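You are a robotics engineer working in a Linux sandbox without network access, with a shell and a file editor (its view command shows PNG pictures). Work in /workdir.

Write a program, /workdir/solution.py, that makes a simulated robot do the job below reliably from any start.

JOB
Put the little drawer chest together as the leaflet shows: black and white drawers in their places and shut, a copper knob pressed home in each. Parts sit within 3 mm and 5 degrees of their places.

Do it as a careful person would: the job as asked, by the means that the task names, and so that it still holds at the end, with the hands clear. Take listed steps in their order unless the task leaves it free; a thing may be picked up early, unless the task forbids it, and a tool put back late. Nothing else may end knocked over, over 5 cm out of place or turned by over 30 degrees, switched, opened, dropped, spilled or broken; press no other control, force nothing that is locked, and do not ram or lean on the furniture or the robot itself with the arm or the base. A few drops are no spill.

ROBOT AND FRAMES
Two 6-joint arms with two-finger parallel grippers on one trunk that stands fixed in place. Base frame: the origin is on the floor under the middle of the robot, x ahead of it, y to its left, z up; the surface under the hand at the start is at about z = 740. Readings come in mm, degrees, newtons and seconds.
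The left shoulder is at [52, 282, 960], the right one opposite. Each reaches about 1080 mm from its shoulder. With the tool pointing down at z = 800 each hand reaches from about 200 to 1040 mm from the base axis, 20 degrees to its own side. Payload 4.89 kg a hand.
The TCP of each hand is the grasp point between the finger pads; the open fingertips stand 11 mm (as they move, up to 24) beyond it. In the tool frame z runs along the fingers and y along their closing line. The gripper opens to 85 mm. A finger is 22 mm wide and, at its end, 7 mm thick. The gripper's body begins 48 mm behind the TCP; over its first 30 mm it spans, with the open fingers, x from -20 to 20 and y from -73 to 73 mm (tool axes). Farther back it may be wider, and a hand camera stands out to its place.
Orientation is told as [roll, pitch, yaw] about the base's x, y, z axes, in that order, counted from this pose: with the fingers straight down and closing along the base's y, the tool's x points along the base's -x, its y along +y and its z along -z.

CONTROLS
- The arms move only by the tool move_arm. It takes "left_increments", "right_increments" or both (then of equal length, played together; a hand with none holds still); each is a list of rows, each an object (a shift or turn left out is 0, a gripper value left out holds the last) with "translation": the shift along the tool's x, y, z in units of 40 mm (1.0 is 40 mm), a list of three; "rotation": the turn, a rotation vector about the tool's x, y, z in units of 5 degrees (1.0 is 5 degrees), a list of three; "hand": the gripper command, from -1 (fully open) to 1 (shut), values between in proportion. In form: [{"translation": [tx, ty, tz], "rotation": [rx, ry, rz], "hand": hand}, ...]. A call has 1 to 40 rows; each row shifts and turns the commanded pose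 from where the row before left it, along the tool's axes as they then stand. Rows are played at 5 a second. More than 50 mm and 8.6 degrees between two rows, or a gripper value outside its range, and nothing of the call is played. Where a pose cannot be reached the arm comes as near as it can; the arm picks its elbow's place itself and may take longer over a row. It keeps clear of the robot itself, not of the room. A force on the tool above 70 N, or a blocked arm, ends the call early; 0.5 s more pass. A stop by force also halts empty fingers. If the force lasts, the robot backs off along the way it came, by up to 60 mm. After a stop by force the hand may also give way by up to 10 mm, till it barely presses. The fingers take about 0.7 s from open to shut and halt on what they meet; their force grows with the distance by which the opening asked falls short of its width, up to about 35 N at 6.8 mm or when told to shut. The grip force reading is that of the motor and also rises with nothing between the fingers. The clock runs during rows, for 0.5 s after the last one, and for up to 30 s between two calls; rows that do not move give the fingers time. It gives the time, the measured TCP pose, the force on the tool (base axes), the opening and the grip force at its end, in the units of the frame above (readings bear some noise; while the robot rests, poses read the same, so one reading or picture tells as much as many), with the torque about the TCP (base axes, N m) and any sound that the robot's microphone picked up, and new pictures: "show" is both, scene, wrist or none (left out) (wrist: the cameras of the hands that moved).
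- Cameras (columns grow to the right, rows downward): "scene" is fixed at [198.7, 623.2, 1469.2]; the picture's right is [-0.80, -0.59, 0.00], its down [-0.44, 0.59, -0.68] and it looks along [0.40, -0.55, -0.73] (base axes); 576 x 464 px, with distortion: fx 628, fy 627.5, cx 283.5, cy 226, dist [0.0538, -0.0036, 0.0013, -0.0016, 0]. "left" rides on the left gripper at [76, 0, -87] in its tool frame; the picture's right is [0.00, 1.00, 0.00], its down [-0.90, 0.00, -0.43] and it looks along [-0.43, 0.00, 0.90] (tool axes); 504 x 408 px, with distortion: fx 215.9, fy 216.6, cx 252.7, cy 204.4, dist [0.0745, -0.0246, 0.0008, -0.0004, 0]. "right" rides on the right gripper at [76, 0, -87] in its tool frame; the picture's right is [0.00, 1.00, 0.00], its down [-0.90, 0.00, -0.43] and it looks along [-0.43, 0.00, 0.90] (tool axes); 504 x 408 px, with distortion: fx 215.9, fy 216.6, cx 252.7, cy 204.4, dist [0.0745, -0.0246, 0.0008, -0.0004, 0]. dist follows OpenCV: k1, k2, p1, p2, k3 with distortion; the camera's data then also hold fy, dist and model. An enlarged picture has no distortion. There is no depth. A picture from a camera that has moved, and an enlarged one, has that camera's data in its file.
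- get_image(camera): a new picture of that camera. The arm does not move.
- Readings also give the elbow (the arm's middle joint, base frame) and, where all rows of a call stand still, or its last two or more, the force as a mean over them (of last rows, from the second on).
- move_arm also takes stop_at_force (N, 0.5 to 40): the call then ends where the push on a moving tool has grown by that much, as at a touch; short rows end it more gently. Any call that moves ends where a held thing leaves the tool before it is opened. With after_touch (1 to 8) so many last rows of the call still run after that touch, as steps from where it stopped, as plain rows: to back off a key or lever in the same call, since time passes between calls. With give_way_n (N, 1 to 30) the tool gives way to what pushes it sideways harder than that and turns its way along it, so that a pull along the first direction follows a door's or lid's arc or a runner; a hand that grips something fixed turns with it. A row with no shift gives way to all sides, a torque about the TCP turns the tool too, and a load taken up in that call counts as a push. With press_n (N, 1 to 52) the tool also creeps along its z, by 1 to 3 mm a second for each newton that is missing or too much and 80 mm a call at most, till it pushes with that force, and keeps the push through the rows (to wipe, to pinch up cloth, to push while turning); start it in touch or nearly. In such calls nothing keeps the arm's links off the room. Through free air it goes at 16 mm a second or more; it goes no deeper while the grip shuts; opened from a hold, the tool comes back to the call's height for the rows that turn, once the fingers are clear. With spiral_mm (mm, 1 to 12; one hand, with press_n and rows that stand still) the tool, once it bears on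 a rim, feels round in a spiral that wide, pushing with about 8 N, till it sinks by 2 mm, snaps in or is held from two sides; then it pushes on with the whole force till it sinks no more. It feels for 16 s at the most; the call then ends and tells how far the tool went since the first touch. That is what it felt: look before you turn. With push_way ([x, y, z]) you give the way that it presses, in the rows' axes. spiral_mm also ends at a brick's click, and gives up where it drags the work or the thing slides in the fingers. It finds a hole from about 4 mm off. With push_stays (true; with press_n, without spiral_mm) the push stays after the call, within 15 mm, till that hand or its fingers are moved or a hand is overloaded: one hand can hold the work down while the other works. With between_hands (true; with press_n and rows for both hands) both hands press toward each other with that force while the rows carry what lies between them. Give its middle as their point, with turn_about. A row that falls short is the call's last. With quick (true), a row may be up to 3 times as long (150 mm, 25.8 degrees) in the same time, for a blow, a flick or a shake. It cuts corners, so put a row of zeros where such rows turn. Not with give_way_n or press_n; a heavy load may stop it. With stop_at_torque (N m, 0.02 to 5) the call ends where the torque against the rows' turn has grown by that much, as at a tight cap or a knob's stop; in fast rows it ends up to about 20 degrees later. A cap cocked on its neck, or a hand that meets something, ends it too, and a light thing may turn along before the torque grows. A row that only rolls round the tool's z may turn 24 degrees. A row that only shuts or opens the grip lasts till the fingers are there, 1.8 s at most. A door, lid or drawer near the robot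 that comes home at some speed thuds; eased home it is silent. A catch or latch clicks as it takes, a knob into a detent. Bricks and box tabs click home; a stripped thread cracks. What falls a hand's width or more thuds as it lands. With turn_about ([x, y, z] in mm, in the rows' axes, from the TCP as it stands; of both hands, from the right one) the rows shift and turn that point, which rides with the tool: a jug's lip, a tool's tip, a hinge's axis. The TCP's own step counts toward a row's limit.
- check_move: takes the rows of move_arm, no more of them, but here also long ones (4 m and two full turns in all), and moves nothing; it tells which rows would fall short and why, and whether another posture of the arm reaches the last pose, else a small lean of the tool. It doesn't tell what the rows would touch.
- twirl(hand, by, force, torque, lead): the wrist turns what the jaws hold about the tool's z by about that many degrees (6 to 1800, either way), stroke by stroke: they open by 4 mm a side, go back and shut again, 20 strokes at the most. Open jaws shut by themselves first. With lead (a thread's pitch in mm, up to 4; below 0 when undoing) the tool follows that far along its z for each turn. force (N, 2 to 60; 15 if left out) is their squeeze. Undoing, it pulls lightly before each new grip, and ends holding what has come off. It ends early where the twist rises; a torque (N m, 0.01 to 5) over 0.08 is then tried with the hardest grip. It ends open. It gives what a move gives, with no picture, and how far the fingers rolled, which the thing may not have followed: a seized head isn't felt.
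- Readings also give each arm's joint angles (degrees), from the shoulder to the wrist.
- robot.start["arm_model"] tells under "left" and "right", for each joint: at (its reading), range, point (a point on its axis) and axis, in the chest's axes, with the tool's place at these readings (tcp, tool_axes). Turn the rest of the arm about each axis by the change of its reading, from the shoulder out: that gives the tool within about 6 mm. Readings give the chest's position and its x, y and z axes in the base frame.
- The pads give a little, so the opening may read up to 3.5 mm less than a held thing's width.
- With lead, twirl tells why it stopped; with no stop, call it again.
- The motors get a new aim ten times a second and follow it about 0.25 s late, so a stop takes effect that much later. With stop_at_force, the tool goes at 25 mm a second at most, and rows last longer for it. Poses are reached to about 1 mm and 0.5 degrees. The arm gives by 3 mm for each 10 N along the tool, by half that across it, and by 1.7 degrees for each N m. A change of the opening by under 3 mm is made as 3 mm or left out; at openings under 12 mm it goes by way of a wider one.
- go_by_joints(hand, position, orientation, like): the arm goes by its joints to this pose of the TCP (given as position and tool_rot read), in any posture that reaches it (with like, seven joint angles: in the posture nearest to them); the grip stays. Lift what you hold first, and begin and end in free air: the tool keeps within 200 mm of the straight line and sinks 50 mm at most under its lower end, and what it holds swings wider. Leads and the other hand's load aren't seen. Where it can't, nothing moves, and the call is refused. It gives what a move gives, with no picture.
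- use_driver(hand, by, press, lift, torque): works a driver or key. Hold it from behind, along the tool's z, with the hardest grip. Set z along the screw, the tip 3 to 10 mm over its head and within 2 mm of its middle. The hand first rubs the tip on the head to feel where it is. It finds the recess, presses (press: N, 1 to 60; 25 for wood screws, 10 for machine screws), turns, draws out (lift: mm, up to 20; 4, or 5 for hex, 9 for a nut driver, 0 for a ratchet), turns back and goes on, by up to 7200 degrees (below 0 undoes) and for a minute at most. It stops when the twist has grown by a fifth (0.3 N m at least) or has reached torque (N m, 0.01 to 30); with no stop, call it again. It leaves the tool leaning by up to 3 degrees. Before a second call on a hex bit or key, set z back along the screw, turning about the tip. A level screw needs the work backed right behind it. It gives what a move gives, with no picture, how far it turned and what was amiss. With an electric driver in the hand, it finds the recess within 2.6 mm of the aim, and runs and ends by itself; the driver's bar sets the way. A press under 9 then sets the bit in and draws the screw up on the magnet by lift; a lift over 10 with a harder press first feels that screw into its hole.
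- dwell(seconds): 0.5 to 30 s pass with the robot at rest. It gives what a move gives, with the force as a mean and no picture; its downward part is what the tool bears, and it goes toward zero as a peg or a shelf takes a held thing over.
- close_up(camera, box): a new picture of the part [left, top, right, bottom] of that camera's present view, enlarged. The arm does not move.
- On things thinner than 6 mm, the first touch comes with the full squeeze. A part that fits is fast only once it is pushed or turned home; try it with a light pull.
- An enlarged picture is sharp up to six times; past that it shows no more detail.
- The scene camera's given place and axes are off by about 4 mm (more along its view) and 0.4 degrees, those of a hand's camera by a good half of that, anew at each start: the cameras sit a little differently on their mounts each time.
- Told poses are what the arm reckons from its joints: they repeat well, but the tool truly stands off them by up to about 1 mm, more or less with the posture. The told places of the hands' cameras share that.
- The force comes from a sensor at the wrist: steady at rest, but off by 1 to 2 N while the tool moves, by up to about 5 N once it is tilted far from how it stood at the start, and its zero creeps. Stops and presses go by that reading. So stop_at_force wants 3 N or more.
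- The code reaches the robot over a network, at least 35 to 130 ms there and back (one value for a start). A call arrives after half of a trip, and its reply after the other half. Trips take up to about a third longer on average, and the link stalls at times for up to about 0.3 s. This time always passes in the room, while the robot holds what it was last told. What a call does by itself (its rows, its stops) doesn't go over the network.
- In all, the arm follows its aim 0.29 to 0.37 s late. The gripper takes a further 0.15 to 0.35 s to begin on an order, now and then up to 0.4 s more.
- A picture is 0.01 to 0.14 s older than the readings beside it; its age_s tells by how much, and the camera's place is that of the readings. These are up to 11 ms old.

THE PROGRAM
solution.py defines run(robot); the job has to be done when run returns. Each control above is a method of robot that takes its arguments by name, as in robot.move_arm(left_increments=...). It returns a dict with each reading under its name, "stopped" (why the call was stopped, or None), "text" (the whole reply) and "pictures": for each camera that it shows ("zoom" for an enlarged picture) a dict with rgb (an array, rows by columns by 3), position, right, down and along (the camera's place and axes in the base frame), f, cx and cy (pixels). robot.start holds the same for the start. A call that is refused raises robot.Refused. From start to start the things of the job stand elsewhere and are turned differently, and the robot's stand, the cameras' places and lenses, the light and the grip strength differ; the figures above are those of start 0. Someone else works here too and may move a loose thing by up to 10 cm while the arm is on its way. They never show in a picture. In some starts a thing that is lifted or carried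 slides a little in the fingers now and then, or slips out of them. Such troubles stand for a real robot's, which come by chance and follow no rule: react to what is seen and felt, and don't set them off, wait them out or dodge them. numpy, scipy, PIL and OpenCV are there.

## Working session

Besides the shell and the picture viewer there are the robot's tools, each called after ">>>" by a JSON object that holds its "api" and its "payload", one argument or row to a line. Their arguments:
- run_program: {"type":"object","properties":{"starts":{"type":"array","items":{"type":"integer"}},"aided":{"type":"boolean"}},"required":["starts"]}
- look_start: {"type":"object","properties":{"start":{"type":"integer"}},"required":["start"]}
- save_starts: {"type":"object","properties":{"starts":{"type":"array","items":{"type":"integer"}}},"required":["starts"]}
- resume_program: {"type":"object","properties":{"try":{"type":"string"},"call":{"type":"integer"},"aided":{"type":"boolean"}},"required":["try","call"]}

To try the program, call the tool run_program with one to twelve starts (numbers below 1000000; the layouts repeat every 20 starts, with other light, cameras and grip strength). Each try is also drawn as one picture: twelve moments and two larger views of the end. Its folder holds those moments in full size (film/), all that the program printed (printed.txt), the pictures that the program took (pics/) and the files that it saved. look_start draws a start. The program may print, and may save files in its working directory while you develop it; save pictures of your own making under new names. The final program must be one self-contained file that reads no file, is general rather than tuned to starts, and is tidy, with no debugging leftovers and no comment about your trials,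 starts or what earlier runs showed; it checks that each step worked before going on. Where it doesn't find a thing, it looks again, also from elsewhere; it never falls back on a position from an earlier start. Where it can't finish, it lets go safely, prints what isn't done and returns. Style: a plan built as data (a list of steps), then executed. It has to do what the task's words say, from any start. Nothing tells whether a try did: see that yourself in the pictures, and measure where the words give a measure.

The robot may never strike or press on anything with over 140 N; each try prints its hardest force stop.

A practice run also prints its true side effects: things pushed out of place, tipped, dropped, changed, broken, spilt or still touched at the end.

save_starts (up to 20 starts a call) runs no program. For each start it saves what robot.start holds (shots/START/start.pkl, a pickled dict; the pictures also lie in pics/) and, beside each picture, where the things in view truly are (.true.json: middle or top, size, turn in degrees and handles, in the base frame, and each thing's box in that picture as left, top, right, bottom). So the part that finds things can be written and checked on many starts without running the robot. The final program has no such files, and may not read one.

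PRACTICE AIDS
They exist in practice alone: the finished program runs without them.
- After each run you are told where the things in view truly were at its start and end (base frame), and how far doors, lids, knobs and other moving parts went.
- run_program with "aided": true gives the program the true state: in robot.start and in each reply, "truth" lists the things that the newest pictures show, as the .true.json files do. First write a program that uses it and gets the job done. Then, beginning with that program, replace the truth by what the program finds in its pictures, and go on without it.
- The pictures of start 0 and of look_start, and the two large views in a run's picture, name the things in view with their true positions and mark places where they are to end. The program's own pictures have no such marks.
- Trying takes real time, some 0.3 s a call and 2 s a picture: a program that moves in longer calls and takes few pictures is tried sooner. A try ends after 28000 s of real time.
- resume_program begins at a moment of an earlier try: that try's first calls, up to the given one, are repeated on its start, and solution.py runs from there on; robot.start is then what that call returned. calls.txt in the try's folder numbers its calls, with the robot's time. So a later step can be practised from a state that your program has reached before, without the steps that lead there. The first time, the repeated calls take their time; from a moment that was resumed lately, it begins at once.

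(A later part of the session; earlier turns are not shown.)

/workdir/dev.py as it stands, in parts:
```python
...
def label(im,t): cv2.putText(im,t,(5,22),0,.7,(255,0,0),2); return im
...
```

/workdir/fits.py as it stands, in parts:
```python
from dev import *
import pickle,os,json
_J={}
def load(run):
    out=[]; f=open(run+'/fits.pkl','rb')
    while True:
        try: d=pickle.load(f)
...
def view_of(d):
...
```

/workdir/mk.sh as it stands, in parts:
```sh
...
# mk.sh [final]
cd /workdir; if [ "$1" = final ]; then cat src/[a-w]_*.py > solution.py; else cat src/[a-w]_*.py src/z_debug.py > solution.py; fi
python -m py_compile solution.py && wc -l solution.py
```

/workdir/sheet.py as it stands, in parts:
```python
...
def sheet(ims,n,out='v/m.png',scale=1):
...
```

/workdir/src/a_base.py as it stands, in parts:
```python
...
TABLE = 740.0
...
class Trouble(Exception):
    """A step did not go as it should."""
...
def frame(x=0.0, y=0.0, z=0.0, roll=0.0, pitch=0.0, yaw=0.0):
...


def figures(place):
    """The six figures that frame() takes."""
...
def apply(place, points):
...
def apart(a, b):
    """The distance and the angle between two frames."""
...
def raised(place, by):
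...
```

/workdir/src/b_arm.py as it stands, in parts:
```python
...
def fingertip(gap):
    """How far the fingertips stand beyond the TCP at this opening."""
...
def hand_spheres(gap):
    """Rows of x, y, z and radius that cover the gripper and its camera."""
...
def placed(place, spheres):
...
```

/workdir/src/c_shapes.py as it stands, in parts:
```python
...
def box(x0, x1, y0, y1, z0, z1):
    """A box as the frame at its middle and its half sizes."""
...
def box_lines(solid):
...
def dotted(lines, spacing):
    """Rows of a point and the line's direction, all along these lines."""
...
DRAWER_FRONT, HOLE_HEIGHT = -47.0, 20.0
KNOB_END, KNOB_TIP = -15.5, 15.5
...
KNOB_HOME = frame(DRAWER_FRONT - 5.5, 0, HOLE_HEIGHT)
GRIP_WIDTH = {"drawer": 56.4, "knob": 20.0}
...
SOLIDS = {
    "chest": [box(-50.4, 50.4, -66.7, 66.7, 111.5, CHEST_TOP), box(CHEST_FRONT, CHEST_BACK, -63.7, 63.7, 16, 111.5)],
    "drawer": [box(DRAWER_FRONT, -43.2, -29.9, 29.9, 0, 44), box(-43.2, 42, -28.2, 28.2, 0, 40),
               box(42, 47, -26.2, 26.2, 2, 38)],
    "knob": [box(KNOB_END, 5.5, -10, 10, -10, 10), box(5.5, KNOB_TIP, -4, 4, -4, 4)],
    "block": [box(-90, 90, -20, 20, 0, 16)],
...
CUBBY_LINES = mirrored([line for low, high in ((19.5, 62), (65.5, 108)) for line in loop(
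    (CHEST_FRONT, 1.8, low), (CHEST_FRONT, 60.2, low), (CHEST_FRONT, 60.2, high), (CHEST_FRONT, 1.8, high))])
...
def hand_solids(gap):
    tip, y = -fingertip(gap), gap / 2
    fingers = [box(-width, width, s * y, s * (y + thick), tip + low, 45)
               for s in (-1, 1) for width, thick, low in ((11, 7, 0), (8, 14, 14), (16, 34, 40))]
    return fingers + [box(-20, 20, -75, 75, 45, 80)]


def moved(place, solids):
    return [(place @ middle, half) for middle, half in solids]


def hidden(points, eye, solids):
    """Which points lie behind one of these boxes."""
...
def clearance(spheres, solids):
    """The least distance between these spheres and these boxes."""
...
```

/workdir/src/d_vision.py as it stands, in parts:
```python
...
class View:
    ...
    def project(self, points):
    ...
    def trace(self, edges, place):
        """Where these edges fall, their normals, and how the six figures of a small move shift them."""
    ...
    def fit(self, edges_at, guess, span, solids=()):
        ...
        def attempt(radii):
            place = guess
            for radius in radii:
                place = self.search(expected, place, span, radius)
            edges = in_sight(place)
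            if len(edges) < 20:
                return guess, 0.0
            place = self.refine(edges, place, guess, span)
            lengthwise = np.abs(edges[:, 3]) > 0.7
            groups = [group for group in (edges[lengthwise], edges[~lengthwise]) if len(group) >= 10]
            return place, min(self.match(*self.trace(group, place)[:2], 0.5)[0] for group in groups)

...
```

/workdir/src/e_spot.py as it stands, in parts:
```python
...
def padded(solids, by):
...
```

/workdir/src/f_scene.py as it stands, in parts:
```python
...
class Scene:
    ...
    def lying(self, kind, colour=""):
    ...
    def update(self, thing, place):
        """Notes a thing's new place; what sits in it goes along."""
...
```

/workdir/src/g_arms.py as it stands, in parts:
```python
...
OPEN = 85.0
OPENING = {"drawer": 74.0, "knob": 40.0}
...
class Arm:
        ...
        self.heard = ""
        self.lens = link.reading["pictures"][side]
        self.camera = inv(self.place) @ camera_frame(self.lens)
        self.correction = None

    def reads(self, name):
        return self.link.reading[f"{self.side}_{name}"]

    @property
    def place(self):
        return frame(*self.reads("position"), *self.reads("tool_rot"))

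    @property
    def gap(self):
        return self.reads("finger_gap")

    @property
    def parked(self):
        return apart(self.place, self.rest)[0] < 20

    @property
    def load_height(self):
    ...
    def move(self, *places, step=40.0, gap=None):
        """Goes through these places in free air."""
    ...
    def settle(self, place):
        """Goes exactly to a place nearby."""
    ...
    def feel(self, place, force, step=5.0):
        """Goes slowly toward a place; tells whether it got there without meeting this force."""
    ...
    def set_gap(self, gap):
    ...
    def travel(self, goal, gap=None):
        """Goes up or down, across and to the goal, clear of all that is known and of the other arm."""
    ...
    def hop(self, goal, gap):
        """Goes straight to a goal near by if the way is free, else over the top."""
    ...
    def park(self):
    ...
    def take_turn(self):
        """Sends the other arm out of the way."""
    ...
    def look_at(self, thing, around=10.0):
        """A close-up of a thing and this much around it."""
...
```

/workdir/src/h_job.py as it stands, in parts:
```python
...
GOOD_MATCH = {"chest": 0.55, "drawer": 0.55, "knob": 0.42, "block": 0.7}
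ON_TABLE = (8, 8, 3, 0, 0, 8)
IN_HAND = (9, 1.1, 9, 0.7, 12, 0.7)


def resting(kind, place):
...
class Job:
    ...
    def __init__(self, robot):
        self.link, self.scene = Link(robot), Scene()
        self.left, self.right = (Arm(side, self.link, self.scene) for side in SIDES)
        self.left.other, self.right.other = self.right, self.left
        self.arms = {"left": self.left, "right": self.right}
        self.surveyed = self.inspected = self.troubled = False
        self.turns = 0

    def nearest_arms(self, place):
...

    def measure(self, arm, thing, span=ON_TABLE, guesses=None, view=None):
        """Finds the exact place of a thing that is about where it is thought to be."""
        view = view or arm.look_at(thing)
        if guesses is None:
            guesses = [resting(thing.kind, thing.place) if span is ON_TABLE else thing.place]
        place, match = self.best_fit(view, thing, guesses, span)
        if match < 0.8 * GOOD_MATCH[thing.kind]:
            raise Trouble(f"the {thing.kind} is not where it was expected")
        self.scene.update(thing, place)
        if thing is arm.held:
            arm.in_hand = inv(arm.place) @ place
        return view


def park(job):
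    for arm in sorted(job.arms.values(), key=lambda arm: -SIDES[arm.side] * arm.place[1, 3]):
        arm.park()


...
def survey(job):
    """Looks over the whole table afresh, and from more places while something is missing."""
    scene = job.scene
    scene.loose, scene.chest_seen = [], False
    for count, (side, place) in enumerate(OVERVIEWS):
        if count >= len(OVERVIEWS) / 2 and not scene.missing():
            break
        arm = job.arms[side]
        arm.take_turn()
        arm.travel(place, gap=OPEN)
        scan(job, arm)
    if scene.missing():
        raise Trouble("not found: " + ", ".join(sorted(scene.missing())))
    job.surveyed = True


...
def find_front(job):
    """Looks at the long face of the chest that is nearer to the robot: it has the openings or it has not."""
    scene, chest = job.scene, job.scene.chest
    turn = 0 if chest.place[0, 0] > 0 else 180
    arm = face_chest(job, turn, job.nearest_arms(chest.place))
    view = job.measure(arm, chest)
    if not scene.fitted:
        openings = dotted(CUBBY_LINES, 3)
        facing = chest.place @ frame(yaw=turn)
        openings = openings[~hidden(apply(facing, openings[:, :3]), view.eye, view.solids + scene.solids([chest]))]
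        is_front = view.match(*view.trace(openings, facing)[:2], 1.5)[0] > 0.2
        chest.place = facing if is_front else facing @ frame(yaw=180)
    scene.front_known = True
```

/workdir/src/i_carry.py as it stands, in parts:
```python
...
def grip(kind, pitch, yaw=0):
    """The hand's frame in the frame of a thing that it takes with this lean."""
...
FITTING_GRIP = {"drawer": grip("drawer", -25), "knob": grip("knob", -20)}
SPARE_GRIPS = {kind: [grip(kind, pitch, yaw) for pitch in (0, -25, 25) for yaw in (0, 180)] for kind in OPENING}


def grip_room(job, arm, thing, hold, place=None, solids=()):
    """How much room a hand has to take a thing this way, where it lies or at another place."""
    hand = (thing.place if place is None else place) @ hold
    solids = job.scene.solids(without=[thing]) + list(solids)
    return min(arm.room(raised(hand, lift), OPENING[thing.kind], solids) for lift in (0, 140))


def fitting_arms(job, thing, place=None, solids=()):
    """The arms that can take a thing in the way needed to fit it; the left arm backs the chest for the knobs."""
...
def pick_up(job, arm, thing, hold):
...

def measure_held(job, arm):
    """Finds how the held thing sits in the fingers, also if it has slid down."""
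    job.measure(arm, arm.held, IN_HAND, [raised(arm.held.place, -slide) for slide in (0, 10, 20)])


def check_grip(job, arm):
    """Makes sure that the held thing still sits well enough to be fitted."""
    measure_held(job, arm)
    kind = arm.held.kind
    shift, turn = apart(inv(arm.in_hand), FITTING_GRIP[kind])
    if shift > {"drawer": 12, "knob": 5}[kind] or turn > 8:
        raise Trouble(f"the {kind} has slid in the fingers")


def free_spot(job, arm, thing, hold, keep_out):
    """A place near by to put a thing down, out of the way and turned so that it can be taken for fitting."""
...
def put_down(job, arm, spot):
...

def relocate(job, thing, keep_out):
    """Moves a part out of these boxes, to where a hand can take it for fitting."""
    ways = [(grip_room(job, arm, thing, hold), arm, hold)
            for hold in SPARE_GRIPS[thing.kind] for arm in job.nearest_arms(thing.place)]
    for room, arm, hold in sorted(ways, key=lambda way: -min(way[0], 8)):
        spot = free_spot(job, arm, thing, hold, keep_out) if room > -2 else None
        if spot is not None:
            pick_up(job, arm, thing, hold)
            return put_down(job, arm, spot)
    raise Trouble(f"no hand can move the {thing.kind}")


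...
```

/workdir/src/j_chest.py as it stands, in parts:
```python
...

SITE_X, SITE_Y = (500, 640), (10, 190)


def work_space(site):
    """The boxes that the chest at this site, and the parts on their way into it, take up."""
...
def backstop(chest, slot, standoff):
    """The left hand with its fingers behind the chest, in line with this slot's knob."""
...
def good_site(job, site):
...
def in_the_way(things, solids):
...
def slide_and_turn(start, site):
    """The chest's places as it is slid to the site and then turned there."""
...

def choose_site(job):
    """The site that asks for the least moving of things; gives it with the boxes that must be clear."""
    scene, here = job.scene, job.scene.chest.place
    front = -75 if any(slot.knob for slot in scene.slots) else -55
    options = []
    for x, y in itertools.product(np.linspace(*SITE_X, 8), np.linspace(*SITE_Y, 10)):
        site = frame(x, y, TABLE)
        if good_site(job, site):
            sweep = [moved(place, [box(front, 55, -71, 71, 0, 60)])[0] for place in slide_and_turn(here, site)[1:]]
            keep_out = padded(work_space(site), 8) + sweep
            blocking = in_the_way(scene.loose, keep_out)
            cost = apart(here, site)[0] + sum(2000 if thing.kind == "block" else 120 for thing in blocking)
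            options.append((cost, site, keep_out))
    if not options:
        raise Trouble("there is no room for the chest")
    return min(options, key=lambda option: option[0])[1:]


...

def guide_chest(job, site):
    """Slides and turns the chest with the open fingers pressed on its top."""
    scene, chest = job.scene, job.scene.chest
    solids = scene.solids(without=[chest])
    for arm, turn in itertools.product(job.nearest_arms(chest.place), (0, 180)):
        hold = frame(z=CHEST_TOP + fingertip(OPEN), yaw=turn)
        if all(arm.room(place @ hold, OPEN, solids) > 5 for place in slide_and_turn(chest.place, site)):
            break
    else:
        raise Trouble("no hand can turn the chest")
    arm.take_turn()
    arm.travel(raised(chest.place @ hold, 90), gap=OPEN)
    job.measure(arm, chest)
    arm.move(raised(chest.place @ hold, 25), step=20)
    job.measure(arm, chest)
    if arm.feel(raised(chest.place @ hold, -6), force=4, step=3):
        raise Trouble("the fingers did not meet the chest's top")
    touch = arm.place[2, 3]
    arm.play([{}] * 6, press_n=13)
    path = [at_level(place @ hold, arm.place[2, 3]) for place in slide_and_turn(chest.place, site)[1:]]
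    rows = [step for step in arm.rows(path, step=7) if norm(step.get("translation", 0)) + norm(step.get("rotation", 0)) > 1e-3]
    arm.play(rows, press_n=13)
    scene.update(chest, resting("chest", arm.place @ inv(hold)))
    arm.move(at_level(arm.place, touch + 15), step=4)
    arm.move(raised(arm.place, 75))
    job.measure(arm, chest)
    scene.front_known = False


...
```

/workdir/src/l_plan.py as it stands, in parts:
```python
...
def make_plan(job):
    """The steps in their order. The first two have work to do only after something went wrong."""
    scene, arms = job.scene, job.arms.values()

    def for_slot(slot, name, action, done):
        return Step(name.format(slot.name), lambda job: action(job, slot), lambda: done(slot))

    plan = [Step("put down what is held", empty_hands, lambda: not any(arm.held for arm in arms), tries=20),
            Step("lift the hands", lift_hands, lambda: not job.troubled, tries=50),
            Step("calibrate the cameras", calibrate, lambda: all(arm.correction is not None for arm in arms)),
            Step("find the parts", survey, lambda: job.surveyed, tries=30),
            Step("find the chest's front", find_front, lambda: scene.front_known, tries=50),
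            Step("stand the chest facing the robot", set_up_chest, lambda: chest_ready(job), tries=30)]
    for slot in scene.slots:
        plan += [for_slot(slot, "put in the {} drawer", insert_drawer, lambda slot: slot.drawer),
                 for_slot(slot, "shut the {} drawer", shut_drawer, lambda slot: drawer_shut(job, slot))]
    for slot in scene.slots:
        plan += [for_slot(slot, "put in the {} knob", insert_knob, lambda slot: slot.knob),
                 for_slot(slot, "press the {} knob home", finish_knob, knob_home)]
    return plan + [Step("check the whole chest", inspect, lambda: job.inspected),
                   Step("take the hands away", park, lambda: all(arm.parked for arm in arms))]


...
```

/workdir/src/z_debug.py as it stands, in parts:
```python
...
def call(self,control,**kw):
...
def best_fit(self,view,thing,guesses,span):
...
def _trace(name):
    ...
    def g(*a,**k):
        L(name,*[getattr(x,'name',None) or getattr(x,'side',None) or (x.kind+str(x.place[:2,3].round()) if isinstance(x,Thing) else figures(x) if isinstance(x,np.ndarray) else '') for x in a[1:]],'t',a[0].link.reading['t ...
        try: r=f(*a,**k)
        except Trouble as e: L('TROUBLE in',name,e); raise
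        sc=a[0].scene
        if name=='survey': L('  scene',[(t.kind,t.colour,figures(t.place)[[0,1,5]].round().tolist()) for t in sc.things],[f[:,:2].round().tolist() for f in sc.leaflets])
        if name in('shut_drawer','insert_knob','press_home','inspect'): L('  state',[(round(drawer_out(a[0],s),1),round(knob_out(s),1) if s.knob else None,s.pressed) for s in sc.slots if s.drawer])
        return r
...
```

View /workdir/v/m.png

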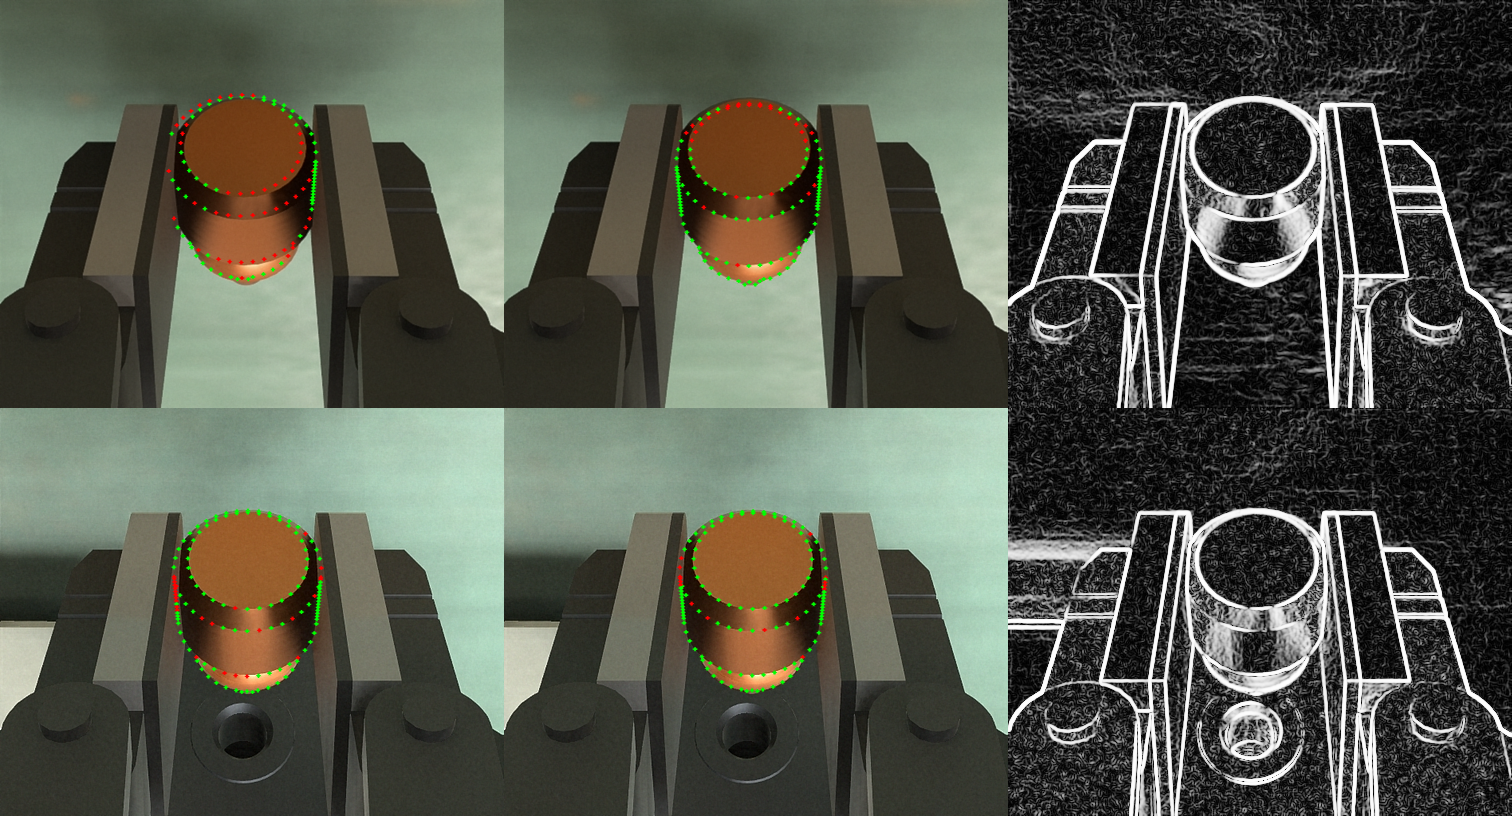

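```bash
cd /workdir && cat > ed.py <<'E'
def sub(f,a,b):
    f='src/'+[x for x in __import__('os').listdir('src') if x.startswith(f+'_')][0] if len(f)==1 else f
    s=open(f).read(); assert s.count(a)==1,(f,a,s.count(a)); open(f,'w').write(s.replace(a,b))
def cut(f,a,b,new):
    f='src/'+[x for x in __import__('os').listdir('src') if x.startswith(f+'_')][0]
    s=open(f).read(); i=s.index(a); j=s.index(b,i) if b else len(s); open(f,'w').write(s[:i]+new+s[j:])
E
cat > src/k_fit.py <<'E'
# ---------------------------------------------------------------- looking at what is in the chest

STAYED = (3, 3, 1.1, 0, 0, 1)
IN_CHEST = (5, 1.1, 1.1, 0.3, 0.7, 0.7)
IN_DRAWER = (3, 1.1, 1.1, 0, 2, 2)


def drawer_out(job, slot):
    """How far a drawer stands out from shut."""
    return -(inv(slot.seat(job.scene.chest)) @ slot.drawer.place)[0, 3]


def knob_out(drawer, knob):
    """How far a knob stands out from home."""
    return -(inv(drawer.place @ KNOB_HOME) @ knob.place)[0, 3]


def drawer_shut(job, slot):
    return slot.drawer and drawer_out(job, slot) < 1.5


def knob_home(slot):
    return slot.pressed and knob_out(slot.drawer, slot.knob) < 2


def face_front(job, arm):
    """Measures the chest with the hand that will work on it, so that its camera's errors cancel."""
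    arm.take_turn()
    arm.hop(job.scene.chest.place @ frame(-105, 0, 140, pitch=-25), gap=OPEN)
    job.measure(arm, job.scene.chest)


def measure_slot(job, arm, slot):
    """Measures a slot's drawer and knob. One that was not yet fast and does not show has fallen out."""
    seat, out = slot.seat(job.scene.chest), drawer_out(job, slot)
    try:
        job.measure(arm, slot.drawer, IN_CHEST, [seat @ frame(-x) for x in np.arange(max(out - 16, 0), out + 25, 8)])
    except Trouble:
        if out > 30 and not slot.knob:
            slot.drawer = None
        raise
    if slot.knob:
        try:
            job.measure(arm, slot.knob, IN_DRAWER, [slot.drawer.place @ KNOB_HOME @ frame(-x) for x in (0, 4, 8)])
        except Trouble:
            if not slot.pressed:
                slot.knob = None
            raise


def inspect(job):
    face_front(job, job.right)
    for slot in job.scene.slots:
        measure_slot(job, job.right, slot)
    job.inspected = True


# ---------------------------------------------------------------- the drawers

def along_chest(job, place, by):
    return frame(*job.scene.chest.place[:3, 0] * by) @ place


def pusher(face):
    """The shut hand whose leading fingertips touch this point, pushing along its x."""
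    return face @ frame(pitch=-28) @ frame(-11, 0, fingertip(0) - 2)


def insert_drawer(job, slot):
    """Slides a drawer in as far as the fingers allow."""
    scene, chest = job.scene, job.scene.chest
    arm, drawer = choose_part(job, "drawer", slot.colour)
    if not arm:
        return

    def hand(out):
        return slot.seat(chest) @ frame(-out, 0, 0.8) @ inv(arm.in_hand)

    face_front(job, arm)
    pick_up(job, arm, drawer, FITTING_GRIP["drawer"])
    arm.travel(hand(112))
    for out in (104, 97):
        check_grip(job, arm)
        arm.move(hand(out), step=10)
    arm.settle(hand(97))
    fingers = apply(inv(arm.in_hand), [11, 0, -fingertip(GRIP_WIDTH["drawer"])])[0]
    try:
        for out in (68, max(fingers - DRAWER_FRONT + 3, 35)):
            if not arm.feel(hand(out), force=7, step=3):
                raise Trouble("the drawer does not go in")
            job.locate(arm, chest, STAYED)
    except Trouble:
        if arm.held:
            arm.move(along_chest(job, arm.place, -65), step=8)
        else:
            slot.drawer = drawer
        raise
    scene.loose.remove(drawer)
    arm.held, slot.drawer = None, drawer
    arm.set_gap(68)
    arm.move(raised(along_chest(job, arm.place, -60), 12), step=10)


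def shut_drawer(job, slot):
    """Pushes a drawer in, on its front or on its knob, till the chest just begins to slide."""
    arm = next((arm for arm in job.arms.values() if not arm.parked), job.right)
    face_front(job, arm)
    measure_slot(job, arm, slot)
    spot = inv(slot.drawer.place) @ slot.knob.place @ frame(KNOB_END) if slot.knob else frame(DRAWER_FRONT, 0, 31)
    seat = slot.seat(job.scene.chest)

    def hand(out):
        return pusher(seat @ frame(-out) @ frame(*spot[:3, 3]))

    job.inspected = False
    arm.hop(hand(drawer_out(job, slot) + 15), gap=0)
    arm.feel(hand(-2), force=8, step=4)
    job.scene.update(slot.drawer, seat @ frame(-2))
    arm.move(along_chest(job, arm.place, -30), step=10)
    face_front(job, arm)
    measure_slot(job, arm, slot)


# ---------------------------------------------------------------- the knobs

def place_backstop(job, slot):
    """Stands the left fingers just behind the chest, going by the left camera."""
    arm, expected = job.left, job.scene.chest.place
    arm.travel(raised(backstop(expected, slot, 14), 95), gap=OPENING["knob"])
    chest = job.locate(arm, job.scene.chest)
    if apart(chest, expected)[0] > 6:
        raise Trouble("the chest has been moved")
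    if not arm.feel(backstop(chest, slot, 12), force=7):
        raise Trouble("the left hand met something behind the chest")
    arm.move(backstop(chest, slot, STANDOFF), step=3)
    arm.settle(backstop(chest, slot, STANDOFF))


def push(job, distance, force):
    """Pushes toward the backstop till the force has grown by this much; tells whether a snap was heard."""
    job.right.feel(along_chest(job, job.right.place, distance), force, step=1.2)
    return "snap" in job.right.heard


def ease_off(job):
    """Draws back till the right hand barely presses; the chest now stands against the backstop."""
    scene = job.scene
    scene.update(scene.chest, along_chest(job, scene.chest.place, STANDOFF))
    for _ in range(4):
        force = -np.dot(job.link.call("dwell", seconds=0.5)["right_ft_force"], scene.chest.place[:3, 0])
        if force < 6:
            return
        job.right.move(along_chest(job, job.right.place, -0.5 * (force - 2)), step=2)


def stand_back(job, slot):
    """Takes both hands off the chest and looks at the slot."""
    job.right.move(along_chest(job, job.right.place, -35), step=8)
    job.left.move(along_chest(job, job.left.place, 14), step=5)
    face_front(job, job.right)
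    measure_slot(job, job.right, slot)


def insert_knob(job, slot):
    """Pushes a knob into its hole as hard as the grip allows."""
    scene = job.scene
    arm, knob = choose_part(job, "knob")
    if not arm:
        return

    def hand(out):
        x, y, z, *_ = figures(inv(scene.chest.place) @ slot.drawer.place @ KNOB_HOME)
        return scene.chest.place @ frame(x - out, y, z) @ inv(arm.in_hand)

    face_front(job, arm)
    measure_slot(job, arm, slot)
    pick_up(job, arm, knob, FITTING_GRIP["knob"])
    arm.travel(hand(45))
    check_grip(job, arm)
    place_backstop(job, slot)
    arm.move(hand(20), step=8)
    check_grip(job, arm)
    arm.move(hand(14), step=5)
    arm.settle(hand(14))
    job.inspected = False
    try:
        slot.pressed = push(job, 45, force=24)
        ease_off(job)
    finally:
        if slot.pressed or not arm.held or knob_out(slot.drawer, knob) < 9:
            scene.loose.remove(knob)
            arm.held, slot.knob = None, knob
    if arm.held:
        arm.move(along_chest(job, arm.place, -35), step=5)
        raise Trouble("the knob did not go into its hole")
    arm.set_gap(OPENING["knob"])
    stand_back(job, slot)


def press_knob(job, slot):
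    """Presses on a knob's end with the shut fingers, harder than a grip can."""
    arm = job.right
    face_front(job, arm)
    measure_slot(job, arm, slot)
    end = job.scene.chest.place @ frame(*apply(inv(job.scene.chest.place) @ slot.knob.place, [KNOB_END, 0, 0]))
    arm.hop(pusher(end @ frame(-20)), gap=0)
    place_backstop(job, slot)
    arm.move(pusher(end @ frame(-3)), step=5)
    arm.settle(pusher(end @ frame(-3)))
    job.inspected = False
    slot.pressed = push(job, 45, force=30) or push(job, 15, force=12) or push(job, 15, force=12)
    ease_off(job)
    stand_back(job, slot)
    slot.pressed = slot.pressed or knob_out(slot.drawer, slot.knob) < 1


E
python - <<'E'
from ed import *
sub('l','finish_knob','press_knob')
cut('h','    def measure(self','def park(job)','''    def locate(self, arm, thing, span=ON_TABLE, guesses=None):
        """The exact place of a thing that is about where it is thought to be."""
        view = arm.look_at(thing)
        if guesses is None:
            guesses = [resting(thing.kind, thing.place) if span is ON_TABLE else thing.place]
        place, match = self.best_fit(view, thing, guesses, span)
        if match < 0.8 * GOOD_MATCH[thing.kind]:
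            raise Trouble(f"the {thing.kind} is not where it was expected")
        return place

    def measure(self, arm, thing, span=ON_TABLE, guesses=None):
        self.scene.update(thing, self.locate(arm, thing, span, guesses))


''')
sub('h','IN_HAND = (9, 1.1, 9, 0.7, 12, 0.7)\n','')
cut('h','    view = job.measure(arm, chest)\n',None,'''    if not scene.fitted:
        view, facing = arm.look_at(chest), chest.place @ frame(yaw=turn)
        back, match = job.best_fit(view, chest, [resting("chest", facing) @ frame(yaw=180)], ON_TABLE)
        facing, openings = back @ frame(yaw=180), dotted(CUBBY_LINES, 3)
        openings = openings[~hidden(apply(facing, openings[:, :3]), view.eye, view.solids + scene.solids([chest]))]
        chest.place = facing if view.match(*view.trace(openings, facing)[:2], 1.5)[0] > 0.2 else back
    job.measure(arm, chest)
    scene.front_known = True


''')
sub('h','back, match = job.best_fit','back, _ = job.best_fit')
cut('i','def measure_held(','def check_grip(','''def measure_held(job, arm):
    """Finds how the held thing sits in the fingers, also if it has slid down."""
    thing, view = arm.held, arm.look_at(arm.held)
    span, slides = IN_HAND[thing.kind]
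    thing.place = job.locate(arm, thing, span, [thing.place @ frame(z=-slide) for slide in slides], view)
    arm.in_hand = inv(arm.place) @ thing.place


''')
sub('h','''guesses=None):
        """The exact place of a thing that is about where it is thought to be."""
        view = arm.look_at(thing)
''','''guesses=None, view=None):
        """The exact place of a thing that is about where it is thought to be."""
        view = view or arm.look_at(thing)
''')
cut('i','SPARE_GRIPS =','def grip_room','''SPARE_GRIPS = {kind: [frame(x) @ grip(kind, pitch, yaw) for x in shifts for pitch in (0, -25, 25) for yaw in (0, 180)]
               for kind, shifts in (("drawer", (0, 32)), ("knob", (0,)))}
IN_HAND = {"drawer": ((5, 1.1, 7, 0.7, 10, 0.7), (0, 10, 20)), "knob": ((1.5, 1.1, 4, 0, 6, 1), (0,))}


def hemmed_in(thing, solids):
    """Whether these boxes leave a hand no room to take a part in any way."""
    hand = hand_spheres(OPENING[thing.kind])
    return all(clearance(placed(thing.place @ hold, hand), solids) < 5 for hold in SPARE_GRIPS[thing.kind])


''')
cut('i','def relocate(',None,'''def relocate(job, things, keep_out):
    """Moves one of these parts out of these boxes, to where a hand can take it for fitting; or else a neighbour."""
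    neighbours = [other for other in job.scene.parts if other not in things
                  and any(apart(other.place, thing.place)[0] < 110 for thing in things)]
    for thing in things + neighbours:
        ways = [(grip_room(job, arm, thing, hold), arm, hold)
                for hold in SPARE_GRIPS[thing.kind] for arm in job.nearest_arms(thing.place)]
        for room, arm, hold in sorted(ways, key=lambda way: -min(way[0], 8)):
            spot = free_spot(job, arm, thing, hold, keep_out) if room > 1 else None
            if spot is not None:
                pick_up(job, arm, thing, hold)
                return put_down(job, arm, spot)
    raise Trouble(f"no hand can move the {things[0].kind}")


def choose_part(job, kind, colour=""):
    """The handiest part of this kind and the arm to fit it. Where none can be taken so, moves one and gives None."""
    chest = job.scene.chest.place
    parts = sorted(job.scene.lying(kind, colour), key=lambda part: apart(part.place, chest @ frame(-120))[0])
    for part in parts:
        for arm in fitting_arms(job, part):
            return arm, part
    relocate(job, parts, work_space(chest))
    return None, None


''')
sub('h','        self.turns = 0\n','')
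sub('f','''    @property
    def things(self):''','''    @property
    def parts(self):
        return [thing for thing in self.loose if thing.kind != "block"]

    @property
    def things(self):''')
sub('j','SITE_X, SITE_Y = (500, 640), (10, 190)\n','SITE_X, SITE_Y = (500, 640), (10, 190)\nSTANDOFF = 2.0\n')
cut('j','def choose_site(','def guide_chest(','''def hemmed_by_chest(scene, site):
    solids = moved(site, SOLIDS["chest"][:2])
    return [part for part in scene.parts if apart(part.place, site)[0] < 200 and hemmed_in(part, solids)]


def obstructing(scene, site, keep_out):
    """The parts that lie in these boxes or that the chest at this site would hem in."""
    return list(dict.fromkeys(in_the_way(scene.parts, keep_out) + hemmed_by_chest(scene, site)))


def choose_site(job):
    """The site that asks for the least moving of things; gives it with the boxes that must be clear."""
    scene, here = job.scene, job.scene.chest.place
    front = -75 if any(slot.knob for slot in scene.slots) else -55
    stuck = hemmed_by_chest(scene, here)
    options = []
    for site in [here] + [frame(x, y, TABLE) for x in np.linspace(*SITE_X, 8) for y in np.linspace(*SITE_Y, 10)]:
        if good_site(job, site):
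            way = [] if site is here else slide_and_turn(here, site)[1:]
            keep_out = padded(work_space(site), 8) + [moved(place, [box(front, 55, -71, 71, 0, 60)])[0] for place in way]
            cost = sum(2000 if part in stuck else 120 for part in obstructing(scene, site, keep_out))
            cost += 2000 * len(in_the_way(scene.lying("block"), keep_out)) + 100 * bool(way) + apart(here, site)[0]
            options.append((cost, site, keep_out))
    if not options:
        raise Trouble("there is no room for the chest")
    return min(options, key=lambda option: option[0])[1:]


def chest_ready(job):
    scene, here = job.scene, job.scene.chest.place
    return good_site(job, here) and not obstructing(scene, here, work_space(here)[1:])


''')
cut('j','    scene = job.scene\n    stays =',None,'''    site, keep_out = choose_site(job)
    stuck = hemmed_by_chest(job.scene, job.scene.chest.place)
    if blocking := [part for part in obstructing(job.scene, site, keep_out) if part not in stuck]:
        relocate(job, blocking, keep_out)
    else:
        guide_chest(job, site)


''')
cut('c','    return fingers + [box(-20, 20, -75, 75, 45, 80)]','\n\ndef moved','''    knuckles = [(frame(0, s * (y / 2 + 40 + gap / 24), tip / 2 + 57 + gap / 7.2, roll=s * (gap * 0.8 - 55)), np.array([15, 9, 32]))
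                for s in (-1, 1)]
    return fingers + knuckles + [box(-20, 20, -75, 75, 45, 80)]
''')
sub('d','''            return place, min(self.match(*self.trace(group, place)[:2], 0.5)[0] for group in groups)''','''            matches = [self.match(*self.trace(group, place)[:2], 0.5)[0] for group in (edges, *groups)]
            return place, min(matches[0], min(matches) + 0.15) - 0.04 * norm(figures(inv(guess) @ place)[:3] / span[:3])''')
s=open('src/z_debug.py').read()
s=s.replace('press_home','press_knob').replace('knob_out(s)','float(knob_out(s.drawer,s.knob))').replace('round(drawer_out(a[0],s),1)','round(float(drawer_out(a[0],s)),1)')
open('src/z_debug.py','w').write(s)
E
cat > t11.py <<'E'
from fits import *
ims=[]
for a in sys.argv[1:]:
    run,n=a.split(':'); run=glob.glob('runs/'+run+'*')[0]
    d=[d for d in load(run) if d['n']==int(n)][0]; v=view_of(d)
    mid,half=d['solids'][0]; body=d['solids'][6]; hand=body[0]@frame(z=-62.5); gap=2*(abs((inv(hand)@mid)[1,3])-3.5)
    im=v.rgb.astype('u1').copy()
    for s in moved(hand,hand_solids(gap)):
        for p,q in box_lines(s):
            a,b=np.clip(v.project([p,q]),-3000,3000).astype(int); cv2.line(im,tuple(a),tuple(b),(255,0,255),1)
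    ims.append(label(im,f'{gap:.0f}'))
sheet(ims,3)
E
python t11.py 019_start1:227 019_start1:349 019_start1:281
```

```text
(no output)
```

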